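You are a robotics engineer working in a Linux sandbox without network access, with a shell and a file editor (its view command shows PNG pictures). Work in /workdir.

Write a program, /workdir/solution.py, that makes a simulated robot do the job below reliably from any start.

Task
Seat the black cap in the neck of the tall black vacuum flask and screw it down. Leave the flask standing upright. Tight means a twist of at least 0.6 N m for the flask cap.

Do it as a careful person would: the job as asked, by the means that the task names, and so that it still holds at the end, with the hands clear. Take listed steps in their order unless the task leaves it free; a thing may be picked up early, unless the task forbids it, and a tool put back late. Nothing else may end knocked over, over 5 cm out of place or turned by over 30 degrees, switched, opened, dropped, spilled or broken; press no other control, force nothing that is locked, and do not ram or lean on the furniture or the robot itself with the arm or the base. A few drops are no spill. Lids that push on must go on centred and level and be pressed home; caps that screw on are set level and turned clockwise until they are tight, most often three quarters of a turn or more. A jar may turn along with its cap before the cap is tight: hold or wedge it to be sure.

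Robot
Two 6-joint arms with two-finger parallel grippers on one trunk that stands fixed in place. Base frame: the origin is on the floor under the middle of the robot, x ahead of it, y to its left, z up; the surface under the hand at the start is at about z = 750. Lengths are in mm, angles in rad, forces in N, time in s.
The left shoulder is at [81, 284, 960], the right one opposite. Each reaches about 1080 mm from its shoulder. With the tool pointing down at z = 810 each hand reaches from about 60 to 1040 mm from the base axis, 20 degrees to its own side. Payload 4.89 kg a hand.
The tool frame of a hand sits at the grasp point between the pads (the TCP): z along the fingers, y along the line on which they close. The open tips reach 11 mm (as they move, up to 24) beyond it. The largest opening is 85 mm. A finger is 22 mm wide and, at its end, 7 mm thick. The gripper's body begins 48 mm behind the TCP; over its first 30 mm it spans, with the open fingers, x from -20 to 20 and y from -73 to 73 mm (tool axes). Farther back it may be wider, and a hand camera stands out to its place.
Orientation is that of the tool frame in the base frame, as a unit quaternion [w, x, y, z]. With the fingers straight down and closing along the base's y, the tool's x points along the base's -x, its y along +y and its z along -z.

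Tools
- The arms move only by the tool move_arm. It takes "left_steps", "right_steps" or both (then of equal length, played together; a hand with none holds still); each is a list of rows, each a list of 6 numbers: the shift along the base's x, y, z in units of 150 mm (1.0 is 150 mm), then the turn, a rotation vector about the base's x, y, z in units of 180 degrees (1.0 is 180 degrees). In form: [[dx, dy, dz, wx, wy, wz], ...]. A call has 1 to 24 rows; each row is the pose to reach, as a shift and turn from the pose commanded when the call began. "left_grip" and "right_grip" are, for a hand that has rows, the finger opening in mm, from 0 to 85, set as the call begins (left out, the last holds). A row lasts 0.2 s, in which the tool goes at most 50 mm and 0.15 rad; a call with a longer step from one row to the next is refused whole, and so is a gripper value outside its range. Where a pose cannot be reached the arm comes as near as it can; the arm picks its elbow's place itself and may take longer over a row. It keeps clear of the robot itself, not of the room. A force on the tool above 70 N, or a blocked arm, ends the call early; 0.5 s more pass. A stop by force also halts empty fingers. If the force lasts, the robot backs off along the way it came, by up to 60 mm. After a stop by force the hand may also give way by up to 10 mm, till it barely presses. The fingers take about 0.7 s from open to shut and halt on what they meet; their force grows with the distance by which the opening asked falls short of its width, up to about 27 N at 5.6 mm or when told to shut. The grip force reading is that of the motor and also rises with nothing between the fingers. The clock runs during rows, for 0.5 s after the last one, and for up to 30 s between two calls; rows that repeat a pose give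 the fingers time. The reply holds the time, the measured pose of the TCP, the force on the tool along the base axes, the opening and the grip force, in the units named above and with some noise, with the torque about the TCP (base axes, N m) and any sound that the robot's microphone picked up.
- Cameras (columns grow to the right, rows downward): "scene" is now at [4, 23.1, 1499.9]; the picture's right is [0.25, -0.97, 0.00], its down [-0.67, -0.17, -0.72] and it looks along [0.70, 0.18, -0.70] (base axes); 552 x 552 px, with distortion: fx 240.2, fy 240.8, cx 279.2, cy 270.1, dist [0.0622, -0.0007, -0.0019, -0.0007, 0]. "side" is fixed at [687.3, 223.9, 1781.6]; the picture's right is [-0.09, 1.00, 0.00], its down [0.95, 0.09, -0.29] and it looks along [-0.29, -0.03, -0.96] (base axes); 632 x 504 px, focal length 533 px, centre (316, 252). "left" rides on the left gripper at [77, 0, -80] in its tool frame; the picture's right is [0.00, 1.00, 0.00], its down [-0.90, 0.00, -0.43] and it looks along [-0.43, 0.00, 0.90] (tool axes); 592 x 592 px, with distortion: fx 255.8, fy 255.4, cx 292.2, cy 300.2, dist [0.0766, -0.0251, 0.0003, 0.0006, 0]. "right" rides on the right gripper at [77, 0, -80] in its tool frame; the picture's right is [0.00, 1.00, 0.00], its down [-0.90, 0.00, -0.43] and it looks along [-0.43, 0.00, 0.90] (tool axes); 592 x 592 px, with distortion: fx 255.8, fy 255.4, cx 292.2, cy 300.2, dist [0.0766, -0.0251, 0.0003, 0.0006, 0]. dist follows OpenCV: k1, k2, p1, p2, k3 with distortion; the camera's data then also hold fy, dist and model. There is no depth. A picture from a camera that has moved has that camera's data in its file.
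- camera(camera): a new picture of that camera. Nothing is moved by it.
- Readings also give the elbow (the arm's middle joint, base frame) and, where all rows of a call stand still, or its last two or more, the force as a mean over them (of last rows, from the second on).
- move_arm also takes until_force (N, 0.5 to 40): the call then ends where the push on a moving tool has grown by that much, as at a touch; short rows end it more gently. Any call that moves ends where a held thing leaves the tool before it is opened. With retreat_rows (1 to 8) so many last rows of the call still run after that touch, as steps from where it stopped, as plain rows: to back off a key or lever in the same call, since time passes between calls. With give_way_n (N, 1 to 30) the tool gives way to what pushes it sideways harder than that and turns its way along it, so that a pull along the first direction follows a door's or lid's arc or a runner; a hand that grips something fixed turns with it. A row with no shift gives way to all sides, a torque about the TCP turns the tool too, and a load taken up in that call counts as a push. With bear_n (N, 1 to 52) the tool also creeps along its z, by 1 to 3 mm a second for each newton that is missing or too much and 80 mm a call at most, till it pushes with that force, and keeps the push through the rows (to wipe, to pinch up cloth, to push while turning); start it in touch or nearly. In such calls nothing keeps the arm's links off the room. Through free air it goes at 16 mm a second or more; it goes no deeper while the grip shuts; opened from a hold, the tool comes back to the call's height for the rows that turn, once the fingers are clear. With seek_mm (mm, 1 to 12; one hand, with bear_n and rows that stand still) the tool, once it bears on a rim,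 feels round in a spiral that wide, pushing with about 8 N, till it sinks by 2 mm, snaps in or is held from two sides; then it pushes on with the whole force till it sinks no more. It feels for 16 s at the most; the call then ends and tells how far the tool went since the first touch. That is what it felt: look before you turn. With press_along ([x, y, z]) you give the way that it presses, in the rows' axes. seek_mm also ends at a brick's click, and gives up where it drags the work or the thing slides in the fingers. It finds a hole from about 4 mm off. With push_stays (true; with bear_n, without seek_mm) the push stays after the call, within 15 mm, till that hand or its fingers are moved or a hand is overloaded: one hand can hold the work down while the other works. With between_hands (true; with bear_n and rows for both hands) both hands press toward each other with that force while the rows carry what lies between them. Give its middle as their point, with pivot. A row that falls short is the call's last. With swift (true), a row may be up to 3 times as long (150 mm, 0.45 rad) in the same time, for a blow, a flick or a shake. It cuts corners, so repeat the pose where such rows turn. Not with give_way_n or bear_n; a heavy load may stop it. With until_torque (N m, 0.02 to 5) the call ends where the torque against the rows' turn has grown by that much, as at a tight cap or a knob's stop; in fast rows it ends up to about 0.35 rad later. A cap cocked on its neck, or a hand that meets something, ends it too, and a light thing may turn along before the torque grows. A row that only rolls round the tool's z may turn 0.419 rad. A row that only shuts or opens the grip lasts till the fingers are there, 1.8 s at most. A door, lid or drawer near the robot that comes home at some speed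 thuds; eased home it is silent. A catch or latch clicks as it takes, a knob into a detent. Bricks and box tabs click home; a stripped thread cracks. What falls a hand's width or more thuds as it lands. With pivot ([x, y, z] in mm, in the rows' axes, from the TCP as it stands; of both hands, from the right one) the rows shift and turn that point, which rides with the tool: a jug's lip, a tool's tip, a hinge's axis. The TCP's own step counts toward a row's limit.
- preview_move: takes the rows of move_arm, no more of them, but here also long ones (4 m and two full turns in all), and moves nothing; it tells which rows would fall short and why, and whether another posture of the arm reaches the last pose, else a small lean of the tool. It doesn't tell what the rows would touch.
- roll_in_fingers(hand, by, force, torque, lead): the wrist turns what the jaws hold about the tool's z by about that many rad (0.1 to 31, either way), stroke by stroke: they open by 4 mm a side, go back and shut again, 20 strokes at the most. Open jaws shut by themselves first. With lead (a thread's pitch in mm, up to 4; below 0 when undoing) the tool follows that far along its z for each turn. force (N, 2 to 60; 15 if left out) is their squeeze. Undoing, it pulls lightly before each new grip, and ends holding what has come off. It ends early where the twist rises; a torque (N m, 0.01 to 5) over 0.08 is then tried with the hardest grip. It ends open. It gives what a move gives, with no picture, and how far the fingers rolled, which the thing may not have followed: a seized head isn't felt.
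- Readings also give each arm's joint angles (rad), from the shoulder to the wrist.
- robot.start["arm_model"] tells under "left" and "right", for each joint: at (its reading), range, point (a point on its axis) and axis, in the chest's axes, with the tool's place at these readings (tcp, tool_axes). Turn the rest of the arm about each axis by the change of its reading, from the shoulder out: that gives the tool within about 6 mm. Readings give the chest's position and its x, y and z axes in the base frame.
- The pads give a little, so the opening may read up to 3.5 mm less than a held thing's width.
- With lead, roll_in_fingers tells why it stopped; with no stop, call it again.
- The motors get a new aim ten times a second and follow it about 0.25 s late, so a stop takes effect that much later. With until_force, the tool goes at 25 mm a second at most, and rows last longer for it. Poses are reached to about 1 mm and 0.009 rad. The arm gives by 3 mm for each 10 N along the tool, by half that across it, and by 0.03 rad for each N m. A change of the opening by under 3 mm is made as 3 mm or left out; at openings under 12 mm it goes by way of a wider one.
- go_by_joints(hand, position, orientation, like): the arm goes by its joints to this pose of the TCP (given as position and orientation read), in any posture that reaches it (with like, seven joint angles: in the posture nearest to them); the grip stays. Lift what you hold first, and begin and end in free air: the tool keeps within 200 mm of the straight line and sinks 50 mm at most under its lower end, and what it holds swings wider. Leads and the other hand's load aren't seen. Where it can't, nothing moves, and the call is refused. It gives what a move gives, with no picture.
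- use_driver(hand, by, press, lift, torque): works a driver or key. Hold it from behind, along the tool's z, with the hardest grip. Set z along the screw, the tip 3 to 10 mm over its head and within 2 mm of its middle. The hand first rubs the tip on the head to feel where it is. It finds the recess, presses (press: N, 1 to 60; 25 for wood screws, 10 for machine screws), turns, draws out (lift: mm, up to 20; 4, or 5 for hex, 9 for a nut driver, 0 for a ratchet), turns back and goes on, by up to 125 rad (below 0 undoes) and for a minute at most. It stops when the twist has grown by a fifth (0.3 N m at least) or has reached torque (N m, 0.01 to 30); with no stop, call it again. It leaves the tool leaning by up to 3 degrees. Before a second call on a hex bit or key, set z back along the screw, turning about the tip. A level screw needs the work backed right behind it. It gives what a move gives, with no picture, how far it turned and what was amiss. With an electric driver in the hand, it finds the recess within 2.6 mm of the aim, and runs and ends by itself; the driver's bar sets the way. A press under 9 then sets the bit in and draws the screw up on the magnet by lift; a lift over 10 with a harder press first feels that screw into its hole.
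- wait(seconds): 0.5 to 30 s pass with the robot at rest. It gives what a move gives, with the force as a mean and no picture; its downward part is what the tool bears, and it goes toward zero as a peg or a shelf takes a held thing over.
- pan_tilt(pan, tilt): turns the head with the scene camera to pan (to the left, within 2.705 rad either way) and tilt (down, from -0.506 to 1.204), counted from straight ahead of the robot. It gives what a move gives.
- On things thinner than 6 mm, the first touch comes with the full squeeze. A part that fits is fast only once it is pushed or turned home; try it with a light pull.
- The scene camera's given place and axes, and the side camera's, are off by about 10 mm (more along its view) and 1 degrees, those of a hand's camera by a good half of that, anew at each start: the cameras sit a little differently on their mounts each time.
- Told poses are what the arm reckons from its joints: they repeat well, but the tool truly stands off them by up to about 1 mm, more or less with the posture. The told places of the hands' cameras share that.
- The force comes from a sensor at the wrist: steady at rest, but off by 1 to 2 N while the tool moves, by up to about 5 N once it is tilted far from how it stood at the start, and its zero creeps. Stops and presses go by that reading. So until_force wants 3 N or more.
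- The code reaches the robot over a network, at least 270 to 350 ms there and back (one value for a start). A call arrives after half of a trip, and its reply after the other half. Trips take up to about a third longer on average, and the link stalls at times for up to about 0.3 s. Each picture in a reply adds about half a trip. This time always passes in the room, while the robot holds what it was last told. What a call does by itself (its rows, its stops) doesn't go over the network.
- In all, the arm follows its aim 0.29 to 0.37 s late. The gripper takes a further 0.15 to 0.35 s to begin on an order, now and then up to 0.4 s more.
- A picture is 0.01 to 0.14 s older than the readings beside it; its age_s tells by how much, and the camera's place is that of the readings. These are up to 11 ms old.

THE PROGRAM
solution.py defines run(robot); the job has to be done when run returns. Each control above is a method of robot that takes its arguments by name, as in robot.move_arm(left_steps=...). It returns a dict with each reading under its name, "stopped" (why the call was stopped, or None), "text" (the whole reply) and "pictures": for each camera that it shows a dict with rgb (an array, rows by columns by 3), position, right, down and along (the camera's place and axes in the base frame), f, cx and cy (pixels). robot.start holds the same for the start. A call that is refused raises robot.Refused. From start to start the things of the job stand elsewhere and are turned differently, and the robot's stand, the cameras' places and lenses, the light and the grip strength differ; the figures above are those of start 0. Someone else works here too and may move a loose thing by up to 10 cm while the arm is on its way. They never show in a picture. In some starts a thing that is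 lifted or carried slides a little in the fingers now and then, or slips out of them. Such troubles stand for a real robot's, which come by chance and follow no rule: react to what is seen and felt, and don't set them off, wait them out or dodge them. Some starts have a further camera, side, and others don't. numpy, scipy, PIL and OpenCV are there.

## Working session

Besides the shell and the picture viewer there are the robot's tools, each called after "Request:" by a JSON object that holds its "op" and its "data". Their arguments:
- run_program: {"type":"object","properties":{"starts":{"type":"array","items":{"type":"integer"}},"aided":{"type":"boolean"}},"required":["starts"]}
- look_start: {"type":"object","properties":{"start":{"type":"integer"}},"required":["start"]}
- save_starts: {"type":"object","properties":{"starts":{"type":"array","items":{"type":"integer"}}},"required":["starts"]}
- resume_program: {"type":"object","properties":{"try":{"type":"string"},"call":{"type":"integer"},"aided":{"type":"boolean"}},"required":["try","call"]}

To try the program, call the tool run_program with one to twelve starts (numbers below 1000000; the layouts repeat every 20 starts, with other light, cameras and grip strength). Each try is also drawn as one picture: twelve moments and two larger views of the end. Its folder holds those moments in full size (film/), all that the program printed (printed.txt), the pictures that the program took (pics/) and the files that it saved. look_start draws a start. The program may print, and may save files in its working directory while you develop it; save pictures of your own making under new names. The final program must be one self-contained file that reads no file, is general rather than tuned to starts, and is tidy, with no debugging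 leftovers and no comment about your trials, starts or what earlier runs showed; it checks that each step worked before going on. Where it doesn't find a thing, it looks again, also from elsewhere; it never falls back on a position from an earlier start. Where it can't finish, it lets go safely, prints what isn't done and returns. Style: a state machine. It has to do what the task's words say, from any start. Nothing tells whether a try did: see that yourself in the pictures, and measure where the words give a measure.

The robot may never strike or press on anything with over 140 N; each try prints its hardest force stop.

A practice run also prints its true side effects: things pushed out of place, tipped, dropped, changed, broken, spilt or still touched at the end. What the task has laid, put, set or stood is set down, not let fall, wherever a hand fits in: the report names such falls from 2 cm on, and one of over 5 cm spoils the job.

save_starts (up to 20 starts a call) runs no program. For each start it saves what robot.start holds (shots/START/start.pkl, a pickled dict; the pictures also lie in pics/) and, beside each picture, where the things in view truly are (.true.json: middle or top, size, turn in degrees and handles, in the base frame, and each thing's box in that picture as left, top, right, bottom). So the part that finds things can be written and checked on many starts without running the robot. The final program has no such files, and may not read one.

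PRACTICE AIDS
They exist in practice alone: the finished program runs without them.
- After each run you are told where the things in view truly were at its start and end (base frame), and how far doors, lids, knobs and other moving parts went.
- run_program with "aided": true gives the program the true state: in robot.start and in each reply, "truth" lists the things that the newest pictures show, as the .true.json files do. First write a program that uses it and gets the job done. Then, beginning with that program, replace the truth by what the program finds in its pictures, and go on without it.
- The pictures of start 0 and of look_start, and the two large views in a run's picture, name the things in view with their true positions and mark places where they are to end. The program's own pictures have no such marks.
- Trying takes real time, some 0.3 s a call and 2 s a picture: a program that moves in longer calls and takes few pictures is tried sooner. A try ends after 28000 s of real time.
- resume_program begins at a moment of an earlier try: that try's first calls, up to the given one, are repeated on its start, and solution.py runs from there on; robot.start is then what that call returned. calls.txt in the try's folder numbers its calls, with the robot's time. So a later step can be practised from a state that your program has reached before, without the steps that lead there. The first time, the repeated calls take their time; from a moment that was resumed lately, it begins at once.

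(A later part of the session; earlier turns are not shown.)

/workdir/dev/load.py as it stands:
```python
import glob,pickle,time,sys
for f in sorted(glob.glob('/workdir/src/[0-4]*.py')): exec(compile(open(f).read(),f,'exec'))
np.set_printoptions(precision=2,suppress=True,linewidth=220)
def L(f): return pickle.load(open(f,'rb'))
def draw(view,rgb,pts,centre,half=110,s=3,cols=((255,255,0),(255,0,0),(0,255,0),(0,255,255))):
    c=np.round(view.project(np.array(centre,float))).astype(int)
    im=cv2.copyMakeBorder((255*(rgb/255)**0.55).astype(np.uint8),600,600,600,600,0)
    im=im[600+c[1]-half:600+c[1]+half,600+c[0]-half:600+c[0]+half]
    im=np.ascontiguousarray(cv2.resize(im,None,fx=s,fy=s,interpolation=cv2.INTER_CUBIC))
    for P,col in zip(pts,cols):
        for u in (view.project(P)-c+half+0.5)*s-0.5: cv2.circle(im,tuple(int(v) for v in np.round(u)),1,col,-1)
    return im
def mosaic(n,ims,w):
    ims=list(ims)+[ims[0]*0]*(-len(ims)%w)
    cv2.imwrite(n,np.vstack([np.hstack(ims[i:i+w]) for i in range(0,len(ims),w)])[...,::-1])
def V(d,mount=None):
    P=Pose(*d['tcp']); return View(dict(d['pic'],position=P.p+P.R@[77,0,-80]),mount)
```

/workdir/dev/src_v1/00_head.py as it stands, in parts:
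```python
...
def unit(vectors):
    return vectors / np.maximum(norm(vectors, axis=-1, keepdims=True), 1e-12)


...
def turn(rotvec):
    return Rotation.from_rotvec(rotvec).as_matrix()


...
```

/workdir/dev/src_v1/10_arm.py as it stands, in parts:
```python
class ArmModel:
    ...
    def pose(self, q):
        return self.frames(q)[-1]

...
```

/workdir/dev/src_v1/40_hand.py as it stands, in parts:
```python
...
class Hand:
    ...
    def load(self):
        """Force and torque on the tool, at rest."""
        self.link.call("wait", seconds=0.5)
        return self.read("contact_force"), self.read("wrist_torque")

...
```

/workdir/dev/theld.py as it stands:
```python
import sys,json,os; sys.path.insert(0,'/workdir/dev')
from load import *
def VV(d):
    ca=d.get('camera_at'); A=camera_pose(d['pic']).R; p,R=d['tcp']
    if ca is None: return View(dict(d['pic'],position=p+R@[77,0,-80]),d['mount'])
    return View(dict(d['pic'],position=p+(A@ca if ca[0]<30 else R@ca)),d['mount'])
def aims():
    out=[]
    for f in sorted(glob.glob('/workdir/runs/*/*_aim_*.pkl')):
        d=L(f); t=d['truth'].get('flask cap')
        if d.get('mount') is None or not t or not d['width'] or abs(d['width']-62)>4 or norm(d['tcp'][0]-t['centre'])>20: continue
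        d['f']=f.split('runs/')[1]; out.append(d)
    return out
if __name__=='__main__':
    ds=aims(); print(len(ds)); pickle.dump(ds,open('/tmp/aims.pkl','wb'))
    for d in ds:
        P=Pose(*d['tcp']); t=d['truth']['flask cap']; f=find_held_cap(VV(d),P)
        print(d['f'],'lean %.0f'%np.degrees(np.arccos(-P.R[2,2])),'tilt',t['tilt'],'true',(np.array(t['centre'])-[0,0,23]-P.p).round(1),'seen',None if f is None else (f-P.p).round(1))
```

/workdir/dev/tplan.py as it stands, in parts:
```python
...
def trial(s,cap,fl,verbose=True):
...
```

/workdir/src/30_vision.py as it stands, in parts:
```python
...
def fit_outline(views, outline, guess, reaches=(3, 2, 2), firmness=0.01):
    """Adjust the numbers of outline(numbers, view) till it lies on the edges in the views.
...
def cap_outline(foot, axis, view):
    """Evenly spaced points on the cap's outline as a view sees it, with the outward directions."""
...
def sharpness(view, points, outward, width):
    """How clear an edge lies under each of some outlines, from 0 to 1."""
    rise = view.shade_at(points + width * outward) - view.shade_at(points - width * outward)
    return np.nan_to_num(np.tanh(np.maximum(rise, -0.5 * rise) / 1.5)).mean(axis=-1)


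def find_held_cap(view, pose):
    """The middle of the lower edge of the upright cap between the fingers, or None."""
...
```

View /workdir/pics/crease.png

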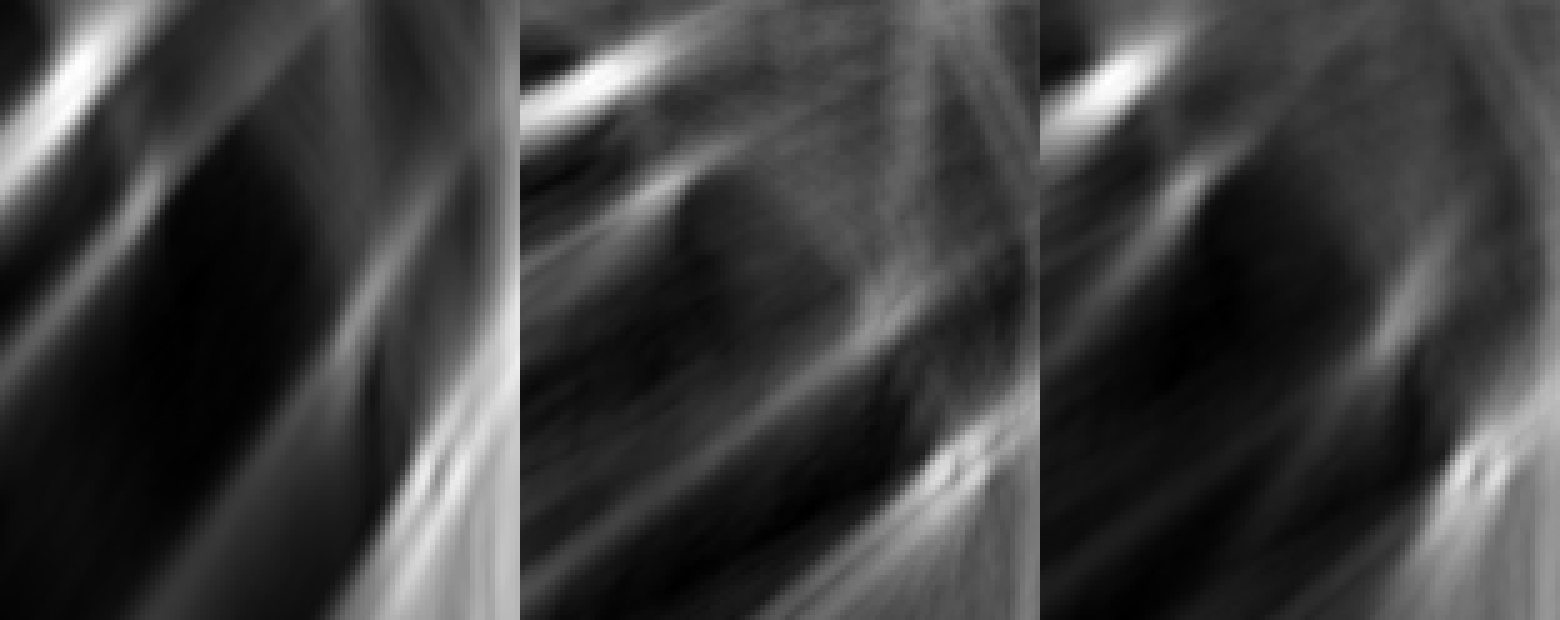

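```bash
cd /workdir && cat > dev/theld2.py <<'E'
import sys; sys.path.insert(0,'/workdir/dev')
from theld import *
CAP_CREASES = np.array([(30.75, 25.25, -1), (29, 25.25, 1), (25.5, 32.5, 1), (15.25, 39.5, 1), (11.25, 44.75, -1)])

def cap_creases(foot, axis, view):
    front = unit(np.cross(axis, np.cross(view.place - foot, axis)))
    angles = np.linspace(-1.3, 1.3, 14)[:, None]
    outward = np.cos(angles) * front + np.sin(angles) * np.cross(axis, front)
    radii, heights, sides = CAP_CREASES.T[..., None, None]
    points = foot + heights * axis + radii * outward
    normals = sides * unit(np.cross(points - view.place, np.cross(axis, outward)))
    return points.reshape(-1, 3), normals.reshape(-1, 3)

def held(view, pose, fixed=None):
    def outline(numbers, view):
        axis = turn(np.radians(numbers[3] if fixed is None else fixed) * sideways) @ UP
        foot = numbers[:3] - CAP_MIDDLE * axis
        points, outward = cap_outline(foot, axis, view)
        creases, across = cap_creases(foot, axis, view)
        return np.vstack([points[free], creases]), np.vstack([outward[free], across])

    sideways = pose.R[:, 1]
    free = abs(cap_outline(pose.p - GRIP_HEIGHT * UP, UP, view)[1] @ sideways) < 0.85
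    shifts = np.outer(np.arange(-10, 10.1, 0.7), np.cross(UP, sideways))
    trials = []
    for rise, side, tilt in product(np.arange(-24, 7), (-1, 0, 1), range(-12, 13, 3) if fixed is None else [0]):
        middle = pose.p + rise * UP + side * sideways
        points, outward = outline(np.append(middle, tilt), view)
        scores = sharpness(view, points + shifts[:, None], outward, 0.6)
        trials.append((scores.max(), np.append(middle + shifts[np.argmax(scores)], tilt)))
    s0,g=max(trials, key=lambda trial: trial[0])
    numbers, (share,) = fit_outline([view], outline, g, reaches=(2,1.5))
    return numbers, share, s0, sharpness(view,*outline(numbers,view),0.6),g
if __name__=='__main__':
  ds=pickle.load(open('/tmp/aims.pkl','rb'))
  for d in ds[int(sys.argv[1])::2]:
    P=Pose(*d['tcp']); v=VV(d); t=d['truth']['flask cap']; t0=time.process_time()
    n,share,s0,s1,g=held(v,P); dt=time.process_time()-t0
    n0,share0,_,s2,_=held(v,P,0.0)
    B=np.array([np.cross(UP,P.R[:,1]),P.R[:,1],UP])
    old=find_held_cap(v,P); ax=turn(np.radians(n[3])*P.R[:,1])@UP
    print('%-22s'%d['f'][:18],'lean %2.0f'%np.degrees(np.arccos(min(1,-P.R[2,2]))),'true',t['tilt'],(B@(np.array(t['centre'])-P.p)).round(1),'| tilt %5.1f'%n[3],(B@(n[:3]-P.p)).round(1),'foot %.1f'%(B@(n[:3]-23*ax-P.p))[0],'%.2f %.2f'%(share,s1),'| lvl',(B@(n0[:3]-P.p)).round(1),'%.2f %.2f'%(share0,s2),'| old',None if old is None else (B@(old+23*UP-P.p)).round(1),flush=True)
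E
(python3 dev/theld2.py 0 > /tmp/a.txt 2>&1 &); python3 dev/theld2.py 1 > /tmp/b.txt 2>&1; sleep 5; sort /tmp/a.txt /tmp/b.txt
```

```text
017_start77/37_aim     lean 14 true 0 [-0.2  0.7 -3.4] | tilt   0.5 [-0.4  0.3 -2.9] foot -0.2 0.68 0.69 | lvl [-0.4  0.3 -2.9] 0.70 0.69 | old [-0.3  0.4 -2.9]
017_start77/49_aim     lean 14 true 0 [ 0.5  0.3 -2.7] | tilt   0.2 [ 0.2  0.2 -2. ] foot 0.3 0.71 0.69 | lvl [ 0.2  0.2 -1.9] 0.71 0.69 | old [ 0.3  0.2 -1.9]
017_start77/61_aim     lean 14 true 0 [-0.   0.4 -2.9] | tilt  -0.1 [-0.5  0.2 -2.7] foot -0.6 0.72 0.69 | lvl [-0.5  0.2 -2.7] 0.70 0.69 | old [-0.4  0.2 -2.6]
017_start77/73_aim     lean 14 true 0 [-0.5  0.4 -3.3] | tilt   0.2 [-0.2  0.3 -3.3] foot -0.2 0.70 0.70 | lvl [-0.2  0.3 -3.3] 0.72 0.70 | old [-0.2  0.3 -3.3]
018_start100/22_ai     lean  0 true 1 [ -0.1  -0.1 -12.8] | tilt   0.6 [  0.1   0.1 -11.2] foot 0.3 0.75 0.70 | lvl [  0.1   0.1 -11.2] 0.76 0.70 | old [  0.3   0.1 -11.1]
018_start101/22_ai     lean  0 true 0 [ 0.6  0.6 -4. ] | tilt  -0.1 [ 0.3  0.2 -2.4] foot 0.3 0.69 0.69 | lvl [ 0.3  0.2 -2.4] 0.67 0.69 | old [ 0.4  0.  -2.3]
018_start102/22_ai     lean  0 true 0 [ 0.2  0.1 -3.3] | tilt  -0.2 [-0.2  0.1 -2.5] foot -0.3 0.55 0.50 | lvl [-0.3  0.1 -2.4] 0.54 0.50 | old [-0.4  0.1 -2.6]
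018_start103/22_ai     lean  0 true 0 [ 0.2 -0.4 -3.2] | tilt  -0.3 [ 0.  -0.1 -2. ] foot -0.1 0.72 0.70 | lvl [ 0.  -0.2 -2. ] 0.71 0.70 | old [-0.  -0.1 -2. ]
024_start109/21_ai     lean  0 true 0 [ 0.3 -0.  -3.1] | tilt  -0.3 [ 0.1 -0.1 -2. ] foot -0.0 0.66 0.67 | lvl [ 0.  -0.1 -2.1] 0.66 0.67 | old [ 0.  -0.1 -2.1]
024_start124/21_ai     lean  0 true 1 [ 0.1  0.1 -4.5] | tilt  -0.2 [-0.3  0.3 -3.2] foot -0.4 0.53 0.42 | lvl [-0.3  0.2 -3.3] 0.55 0.42 | old [-0.4  0.2 -3.4]
024_start135/21_ai     lean  0 true 0 [ 0.7 -0.8 -3.1] | tilt   0.0 [-0.2  0.4 -2.6] foot -0.2 0.71 0.70 | lvl [-0.2  0.4 -2.6] 0.71 0.70 | old [-0.1  0.4 -2.5]
025_start108/39_ai     lean  0 true 0 [-0.1  0.4 -2.6] | tilt  -0.2 [-0.7 -0.3 -2.2] foot -0.8 0.59 0.55 | lvl [-0.7 -0.3 -2.3] 0.61 0.55 | old [-0.8 -0.3 -2.4]
025_start110/21_ai     lean  0 true 1 [ 0.5 -0.5 -3. ] | tilt  -0.1 [-0.1  0.3 -1.6] foot -0.1 0.62 0.63 | lvl [-0.1  0.2 -1.6] 0.61 0.63 | old [-0.1  0.1 -1.6]
025_start111/21_ai     lean  0 true 0 [ 0.  -0.1 -3.5] | tilt   0.4 [-1.1 -0.2 -3.6] foot -1.0 0.47 0.39 | lvl [-1.  -0.2 -3.3] 0.50 0.38 | old [-1.3 -0.6 -3.8]
025_start112/21_ai     lean  0 true 1 [ 0.5  0.  -3.6] | tilt  -1.1 [ 1.  -0.6 -1.7] foot 0.6 0.73 0.69 | lvl [ 1.  -0.6 -1.6] 0.63 0.67 | old [ 0.8 -0.7 -1.7]
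025_start113/21_ai     lean  1 true 1 [-0.   0.7 -3. ] | tilt  -0.2 [-0.4  0.2 -3.2] foot -0.5 0.53 0.51 | lvl [-0.5  0.2 -3.2] 0.52 0.51 | old [-0.3  0.1 -2.6]
025_start114/21_ai     lean  0 true 0 [-0.2 -0.1 -2.7] | tilt   0.3 [-0.5 -0.1 -2.9] foot -0.4 0.58 0.53 | lvl [-0.5 -0.1 -2.8] 0.57 0.53 | old [-0.4 -0.2 -2.8]
025_start116/21_ai     lean  0 true 1 [ 0.4  0.7 -2.6] | tilt  -0.1 [-0.5 -0.1 -2.8] foot -0.6 0.60 0.53 | lvl [-0.6 -0.1 -2.9] 0.61 0.54 | old [-0.6 -0.2 -2.9]
025_start117/21_ai     lean 26 true 1 [-0.4  0.4 -3.1] | tilt  -1.5 [-0.2  0.2 -2.2] foot -0.8 0.62 0.71 | lvl [ 0.2  0.  -2. ] 0.62 0.71 | old [ 0.4 -0.  -1.9]
025_start118/21_ai     lean  0 true 0 [ 0.2 -0.4 -3.3] | tilt   0.3 [-0.  -0.1 -2.4] foot 0.1 0.71 0.64 | lvl [ 0.  -0.1 -2.2] 0.72 0.64 | old [ 0.1 -0.1 -2.2]
025_start119/21_ai     lean  0 true 1 [-0.3 -0.2 -3.8] | tilt  -0.4 [-0.2  0.1 -2.7] foot -0.4 0.64 0.60 | lvl [-0.4  0.  -2.9] 0.63 0.59 | old [-0.4 -0.  -2.9]
025_start121/21_ai     lean  0 true 0 [-0.  -0.4 -3.8] | tilt  -1.8 [ 0.6  0.1 -0.6] foot -0.1 0.69 0.66 | lvl [-0.2  0.2 -2. ] 0.60 0.64 | old [ 0.3  0.2 -0.7]
025_start123/21_ai     lean  0 true 0 [-0.3  0.3 -3.7] | tilt  -0.8 [ 0.3  0.  -1.2] foot -0.1 0.62 0.63 | lvl [ 0.1  0.1 -1.4] 0.60 0.62 | old [-0.   0.1 -1.4]
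029_start161/21_ai     lean  0 true 0 [-0.  -0.1 -3.2] | tilt  -0.6 [-0.1 -0.1 -1.4] foot -0.3 0.62 0.66 | lvl [-0.2 -0.  -1.4] 0.64 0.67 | old [-0.2 -0.2 -1.4]
029_start163/21_ai     lean  0 true 0 [-0.1  0.  -4.2] | tilt  -0.0 [ 0.   0.1 -2.4] foot 0.0 0.67 0.74 | lvl [ 0.   0.1 -2.4] 0.70 0.74 | old [ 0.   0.1 -2.4]
029_start166/21_ai     lean  0 true 1 [ 0.2  0.4 -3.8] | tilt  -0.6 [-0.9 -0.5 -3.8] foot -1.1 0.55 0.44 | lvl [-0.8 -0.4 -3.8] 0.58 0.43 | old [-1.  -0.4 -3.9]
029_start170/21_ai     lean  0 true 0 [-0.3  0.3 -4.2] | tilt  -0.2 [-0.2  0.2 -2.6] foot -0.2 0.70 0.71 | lvl [-0.2  0.2 -2.7] 0.68 0.71 | old [-0.2  0.2 -2.7]
029_start172/21_ai     lean  0 true 1 [-0.1  0.1 -3.5] | tilt  -1.2 [ 0.3  0.1 -1.9] foot -0.2 0.65 0.68 | lvl [ 0.1 -0.  -2.1] 0.60 0.65 | old [-0.1  0.  -2.1]
029_start177/21_ai     lean 26 true 1 [-0.1  0.4 -4.3] | tilt   1.6 [-0.6  0.1 -3.6] foot 0.0 0.62 0.73 | lvl [-0.2  0.1 -3.2] 0.62 0.71 | old [-0.2  0.1 -3.1]
030_start167/44_ai     lean  0 true 0 [ 0.3  0.9 -4.1] | tilt  -0.6 [ 0.   0.3 -2.3] foot -0.2 0.72 0.71 | lvl [-0.   0.3 -2.3] 0.67 0.69 | old [-0.1  0.3 -2.3]
030_start167/45_ai     lean  0 true 1 [ 1.  -0.9 -4. ] | tilt  -0.8 [-0.   0.4 -2.7] foot -0.3 0.62 0.61 | lvl [-0.2  0.5 -3. ] 0.63 0.60 | old [-0.4  0.3 -3.1]
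030_start167/46_ai     lean  0 true 0 [ 0.   0.7 -3.3] | tilt  -0.5 [ 0.   0.3 -2.3] foot -0.2 0.69 0.69 | lvl [ 0.   0.3 -2.3] 0.69 0.68 | old [-0.1  0.3 -2.3]
030_start167/47_ai     lean  0 true 0 [ 0.9  0.9 -4. ] | tilt  -0.5 [-0.1  0.3 -2.3] foot -0.2 0.67 0.69 | lvl [-0.1  0.3 -2.3] 0.65 0.68 | old [-0.2  0.3 -2.4]
030_start167/48_ai     lean  0 true 0 [ 0.4  0.2 -4.1] | tilt  -0.6 [-0.   0.4 -2.3] foot -0.3 0.67 0.69 | lvl [-0.   0.3 -2.3] 0.68 0.68 | old [-0.2  0.3 -2.3]
030_start167/49_ai     lean  0 true 0 [ 0.9  0.3 -3.9] | tilt  -0.4 [ 0.   0.3 -2.3] foot -0.2 0.62 0.64 | lvl [ 0.   0.3 -2.3] 0.63 0.64 | old [-0.1  0.3 -2.3]
030_start167/50_ai     lean 12 true 12 [-0.3 -1.3 -3.3] | tilt -12.4 [-0.5  0.5 -2.6] foot -5.4 0.68 0.64 | lvl [ 7.  -0.2  0.1] 0.31 0.43 | old None
030_start167/51_ai     lean  0 true 0 [ 1.   0.7 -3.7] | tilt  -0.6 [-0.   0.3 -2.3] foot -0.3 0.66 0.69 | lvl [-0.1  0.3 -2.3] 0.62 0.68 | old [-0.2  0.4 -2.3]
030_start167/76_ai     lean  0 true 1 [-5.4  0.6 -3.9] | tilt  -0.5 [-5.8  0.3 -2.3] foot -6.0 0.70 0.73 | lvl [-5.9  0.2 -2.3] 0.72 0.72 | old [-6.   0.4 -2.4]
030_start167/88_ai     lean  0 true 0 [ 0.2  1.1 -3.5] | tilt  -0.2 [-0.5  0.4 -2.2] foot -0.5 0.70 0.70 | lvl [-0.5  0.4 -2.2] 0.71 0.70 | old [-0.5  0.3 -2.2]
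030_start169/55_ai     lean  0 true 0 [  1.7  -0.5 -14.2] | tilt  -0.1 [ -0.1   0.4 -14.7] foot -0.2 0.71 0.61 | lvl [ -0.2   0.4 -14.7] 0.68 0.61 | old [ -0.1   0.2 -14.6]
030_start169/56_ai     lean  1 true 1 [  1.5   0.2 -15.1] | tilt   0.5 [ -0.1   0.4 -14.9] foot 0.1 0.63 0.60 | lvl [  0.    0.4 -14.7] 0.65 0.60 | old [  0.1   0.3 -14.8]
030_start169/57_ai     lean  0 true 0 [  1.2  -0.1 -14.7] | tilt   0.2 [ -0.1   0.4 -14.6] foot 0.0 0.75 0.61 | lvl [ -0.1   0.4 -14.7] 0.72 0.61 | old [ -0.    0.1 -14.6]
030_start173/112_a     lean  0 true 1 [-0.6 -0.8 -3.1] | tilt  -0.6 [-0.3 -0.1 -2.4] foot -0.5 0.54 0.51 | lvl [-0.4 -0.1 -2.4] 0.54 0.51 | old [-0.5 -0.2 -2.5]
030_start173/113_a     lean  0 true 2 [-0.  -0.4 -2.8] | tilt  -0.7 [-0.5 -0.2 -2.5] foot -0.8 0.50 0.50 | lvl [-0.6 -0.1 -2.6] 0.51 0.50 | old [-0.7 -0.3 -2.6]
030_start173/143_a     lean  0 true 0 [ 0.4  0.4 -3.7] | tilt  -0.1 [ 0.2  0.1 -2.4] foot 0.1 0.59 0.55 | lvl [ 0.2  0.1 -2.4] 0.60 0.55 | old [ 0.1  0.1 -2.5]
030_start173/80_ai     lean  0 true 0 [-0.9 -0.4 -3.5] | tilt  -0.1 [-0.3  0.1 -2.7] foot -0.4 0.63 0.56 | lvl [-0.4  0.1 -2.7] 0.63 0.56 | old [-0.5 -0.  -2.9]
030_start173/81_ai     lean 12 true 12 [-1.2  0.7 -2.8] | tilt -12.6 [-0.6  0.4 -2.6] foot -5.6 0.51 0.42 | lvl [ 9.1 -0.9  1.4] 0.29 0.33 | old [-3.   0.1 -2.4]
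030_start173/82_ai     lean  0 true 0 [-0.9 -0.2 -3.3] | tilt  -0.2 [-0.4  0.  -2.7] foot -0.4 0.59 0.54 | lvl [-0.4  0.  -2.7] 0.62 0.54 | old [-0.5 -0.  -2.8]
030_start173/83_ai     lean  0 true 0 [-0.2  0.1 -2.8] | tilt  -0.1 [-0.4  0.  -2.6] foot -0.4 0.63 0.56 | lvl [-0.4  0.  -2.7] 0.62 0.56 | old [-0.5  0.  -2.8]
030_start173/84_ai     lean  0 true 1 [-0.6  0.6 -2.9] | tilt   0.1 [-0.3  0.  -2.6] foot -0.3 0.59 0.55 | lvl [-0.3  0.  -2.6] 0.59 0.55 | old [-0.4 -0.1 -2.6]
030_start173/85_ai     lean  0 true 1 [ 0.4 -0.  -3.3] | tilt   0.4 [-0.4  0.  -2.7] foot -0.2 0.62 0.57 | lvl [-0.3  0.  -2.7] 0.66 0.57 | old [-0.4 -0.1 -2.8]
030_start173/86_ai     lean 24 true 24 [-1.7  0.5 -3. ] | tilt  12.9 [5.7 1.  4.1] foot 10.8 0.26 0.38 | lvl [-1.3  0.9  0.3] 0.27 0.34 | old None
030_start173/87_ai     lean  0 true 0 [-0.4  0.3 -3.6] | tilt  -0.3 [-0.4  0.  -2.7] foot -0.5 0.66 0.55 | lvl [-0.4  0.  -2.7] 0.62 0.55 | old [-0.6 -0.  -2.8]
036_start176/21_ai     lean  0 true 0 [-1.   0.3 -4.1] | tilt   0.2 [-1.1 -0.1 -3.4] foot -1.0 0.57 0.54 | lvl [-1.1 -0.  -3.4] 0.58 0.54 | old [-1.1 -0.1 -3.4]
036_start176/22_ai     lean  0 true 0 [-0.9 -0.  -3.1] | tilt   0.5 [-1.1  0.1 -2.4] foot -0.9 0.61 0.52 | lvl [-1.   0.1 -2.4] 0.61 0.51 | old [-0.9 -0.1 -2.3]
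036_start176/23_ai     lean 12 true 12 [-1.  -0.2 -3.1] | tilt -11.9 [-1.3  0.1 -2.1] foot -6.0 0.56 0.52 | lvl [-3.4  0.  -2.9] 0.30 0.33 | old [-4.  -0.8 -3.5]
036_start176/24_ai     lean  0 true 0 [-0.8  0.   3.8] | tilt   0.2 [-1.2  0.2  4.6] foot -1.1 0.59 0.55 | lvl [-1.2  0.2  4.6] 0.61 0.54 | old [-1.2  0.   4.5]
036_start176/27_ai     lean  0 true 1 [-0.1 -0.2 -3.2] | tilt  -0.3 [-0.6  0.  -2.7] foot -0.8 0.60 0.55 | lvl [-0.7 -0.  -2.8] 0.57 0.55 | old [-0.8 -0.  -2.9]
036_start179/108_a     lean 14 true 1 [ 1.2 -0.3 -5.1] | tilt  -1.2 [ 0.6  0.1 -3.6] foot 0.1 0.70 0.68 | lvl [ 0.1  0.1 -4.2] 0.67 0.69 | old [ 0.7  0.1 -3.5]
036_start179/144_a     lean 14 true 1 [ 0.2  0.1 -3.1] | tilt   0.7 [-0.4 -0.2 -2.7] foot -0.1 0.67 0.57 | lvl [-0.4 -0.2 -2.7] 0.65 0.58 | old [-0.5 -0.2 -2.9]
036_start179/147_a     lean 14 true 0 [ 0.1  0.6 -3.4] | tilt   0.1 [-0.8 -0.1 -2.9] foot -0.8 0.68 0.59 | lvl [-0.8 -0.2 -2.9] 0.68 0.59 | old [-1.  -0.1 -3. ]
036_start187/21_ai     lean  0 true 1 [ 0.2 -0.1 -2.8] | tilt  -0.3 [ 0.3 -0.2 -2. ] foot 0.1 0.75 0.69 | lvl [ 0.2 -0.2 -2. ] 0.75 0.69 | old [ 0.2 -0.3 -2. ]
036_start187/22_ai     lean  0 true 0 [-1.2 -0.6 -7.5] | tilt  -0.1 [-0.1 -0.1 -6.6] foot -0.1 0.83 0.72 | lvl [-0.1 -0.1 -6.6] 0.82 0.72 | old [-0.  -0.2 -6.5]
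036_start187/23_ai     lean  0 true 0 [-0.4  1.5 -7.3] | tilt   0.3 [-0.1 -0.2 -7. ] foot -0.0 0.69 0.64 | lvl [-0.  -0.3 -6.8] 0.68 0.64 | old [-0.7 -0.2 -8.2]
036_start187/24_ai     lean  0 true 0 [-0.6 -0.4 -8. ] | tilt   0.4 [-0.2 -0.1 -6.7] foot -0.0 0.67 0.67 | lvl [-0.1 -0.  -6.6] 0.69 0.67 | old [-0.  -0.1 -6.5]
036_start187/27_ai     lean  0 true 0 [-0.6 -0.8 -4.5] | tilt   0.1 [-0.  -0.2 -3.3] foot 0.0 0.70 0.68 | lvl [-0.  -0.1 -3.3] 0.73 0.68 | old [ 0.  -0.2 -3.3]
036_start187/60_ai     lean  0 true 0 [-1.  -0.3 -4.3] | tilt   0.1 [-0.3 -0.1 -2.8] foot -0.2 0.69 0.69 | lvl [-0.3 -0.1 -2.8] 0.73 0.69 | old [-0.2 -0.1 -2.7]
036_start189/21_ai     lean  0 true 1 [-0.3  0.3 -3.1] | tilt  -0.3 [-0.3  0.4 -2.4] foot -0.4 0.69 0.67 | lvl [-0.3  0.4 -2.5] 0.70 0.67 | old [-0.3  0.2 -2.5]
036_start189/22_ai     lean  0 true 1 [ 0.   0.1 -4. ] | tilt   0.8 [-0.3  0.4 -2.8] foot -0.0 0.62 0.59 | lvl [-0.3  0.5 -2.6] 0.62 0.58 | old [-0.1  0.4 -2.5]
036_start189/23_ai     lean 12 true 12 [-0.9  1.  -3.9] | tilt -11.8 [-1.3  0.3 -3.1] foot -6.0 0.64 0.58 | lvl [-4.4  0.3 -5. ] 0.33 0.39 | old [-4.3  0.4 -4.9]
036_start189/24_ai     lean  0 true 1 [ 0.4  0.  -3.8] | tilt  -0.4 [-0.4  0.4 -2.5] foot -0.5 0.71 0.66 | lvl [-0.4  0.4 -2.6] 0.68 0.66 | old [-0.4  0.1 -2.5]
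036_start189/27_ai     lean  0 true 0 [ 0.3 -0.1 -3.5] | tilt  -0.1 [-0.3  0.3 -2.7] foot -0.3 0.66 0.67 | lvl [-0.3  0.3 -2.8] 0.66 0.67 | old [-0.3  0.2 -2.7]
037_start172/21_ai     lean  0 true 0 [-0.1 -0.5 -3.8] | tilt  -0.6 [-0.   0.1 -2. ] foot -0.3 0.69 0.67 | lvl [-0.1  0.1 -2. ] 0.66 0.66 | old [-0.2  0.  -2.1]
037_start179/44_ai     lean 26 true 5 [ 0.1  0.1 -7.2] | tilt  10.6 [-0.5 -0.  -8.1] foot 3.7 0.56 0.58 | lvl [ 1.3  0.9 -3.7] 0.50 0.52 | old [-3.6 -0.3 -8.4]
037_start179/45_ai     lean 26 true 4 [-0.2  0.1 -7.2] | tilt   9.7 [-0.6 -0.4 -8.1] foot 3.2 0.56 0.55 | lvl [ 1.4  0.5 -3.9] 0.51 0.50 | old [-3.5 -0.2 -8.3]
037_start179/58_ai     lean 26 true 0 [ 0.4  0.2 -3.2] | tilt  -0.4 [ 0.1  0.2 -2.7] foot -0.1 0.60 0.60 | lvl [ 0.2  0.2 -2.7] 0.63 0.60 | old [ 0.2  0.3 -2.6]
037_start189/21_ai     lean  0 true 0 [-0.4 -0.1 -3.3] | tilt  -0.3 [-0.6  0.3 -1.7] foot -0.7 0.69 0.66 | lvl [-0.6  0.4 -1.8] 0.68 0.66 | old [-0.7  0.3 -1.7]
037_start193/21_ai     lean  0 true 0 [-0.1  0.4 -0.1] | tilt  -1.8 [0.8 0.3 2.5] foot 0.1 0.49 0.52 | lvl [-0.1  0.4  1.1] 0.47 0.50 | old [0.  0.4 1.6]
039_start1009/21_a     lean  0 true 0 [-0.3 -0.2 -3.5] | tilt  -0.5 [ 0.4 -0.1 -2.2] foot 0.2 0.73 0.66 | lvl [ 0.2 -0.1 -2.5] 0.68 0.66 | old [ 0.3 -0.2 -2.2]
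039_start1011/21_a     lean  0 true 0 [-0.5 -0.2 -2.5] | tilt   7.8 [ 2.8  0.2 -1.2] foot 5.9 0.38 0.40 | lvl [-0.6  0.1 -2.7] 0.50 0.38 | old None
039_start1011/33_a     lean  0 true 0 [ 0.2 -0.2 -3.6] | tilt   7.9 [ 2.8  0.3 -1.6] foot 6.0 0.38 0.40 | lvl [-0.5  0.1 -2.7] 0.51 0.39 | old [-0.6  0.5 -3.2]
```

```bash
cd /workdir && python3 - <<'E'
import sys; sys.path.insert(0,'dev')
from theld2 import *
ds=pickle.load(open('/tmp/aims.pkl','rb'))
ims=[]
for name,tl in [('037_start179/44',None),('037_start179/44',5.0),('037_start179/58',None),('039_start1011/21',None),('039_start1011/21',0.0),('025_start117/21',None)]:
    d=[d for d in ds if d['f'].startswith(name)][0]; P=Pose(*d['tcp']); v=VV(d)
    n,share,*_=held(v,P,tl); 
    if tl is not None: n[3]=tl
    ax=turn(np.radians(n[3])*P.R[:,1])@UP; f=n[:3]-23*ax; print(name,n[:3]-P.p,n[3],share,d['truth']['flask cap'])
    ims.append(draw(v,d['pic']['rgb'],[cap_outline(f,ax,v)[0],cap_creases(f,ax,v)[0]],f+23*UP,half=100,s=3)[0:-50,20:-20])
mosaic('pics/rings.png',ims,3)
E
```

```text
037_start179/44 [-0.31  0.37 -8.06] 10.568510420335507 0.5641025641025641 {'name': 'flask cap', 'centre': [544.0, -139.0, 1127.0], 'size': [62.0, 62.0, 46.0], 'yaw': 56.0, 'tilt': 5, 'foot_top_z': [1101.0, 1153.0]}
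037_start179/44 [-0.03 -1.28 -5.23] 5.0 0.5982905982905983 {'name': 'flask cap', 'centre': [544.0, -139.0, 1127.0], 'size': [62.0, 62.0, 46.0], 'yaw': 56.0, 'tilt': 5, 'foot_top_z': [1101.0, 1153.0]}
037_start179/58 [-0.08 -0.18 -2.66] -0.3937414289587447 0.5982905982905983 {'name': 'flask cap', 'centre': [545.0, -139.0, 1131.0], 'size': [62.0, 62.0, 46.0], 'yaw': 55.0, 'tilt': 0, 'foot_top_z': [1108.0, 1154.0]}
039_start1011/21 [ 2.07 -1.85 -1.23] 7.827057964900953 0.3826086956521739 {'name': 'flask cap', 'centre': [358.0, -100.0, 1117.0], 'size': [62.0, 62.0, 46.0], 'yaw': -166.0, 'tilt': 0, 'foot_top_z': [1094.0, 1140.0]}
039_start1011/21 [-0.54  0.32 -2.67] 0.0 0.5043478260869565 {'name': 'flask cap', 'centre': [358.0, -100.0, 1117.0], 'size': [62.0, 62.0, 46.0], 'yaw': -166.0, 'tilt': 0, 'foot_top_z': [1094.0, 1140.0]}
025_start117/21 [-0.13  0.22 -2.21] -1.464997145521434 0.6153846153846154 {'name': 'flask cap', 'centre': [857.0, -91.0, 1132.0], 'size': [62.0, 62.0, 46.0], 'yaw': 137.0, 'tilt': 1, 'foot_top_z': [1109.0, 1155.0]}
```

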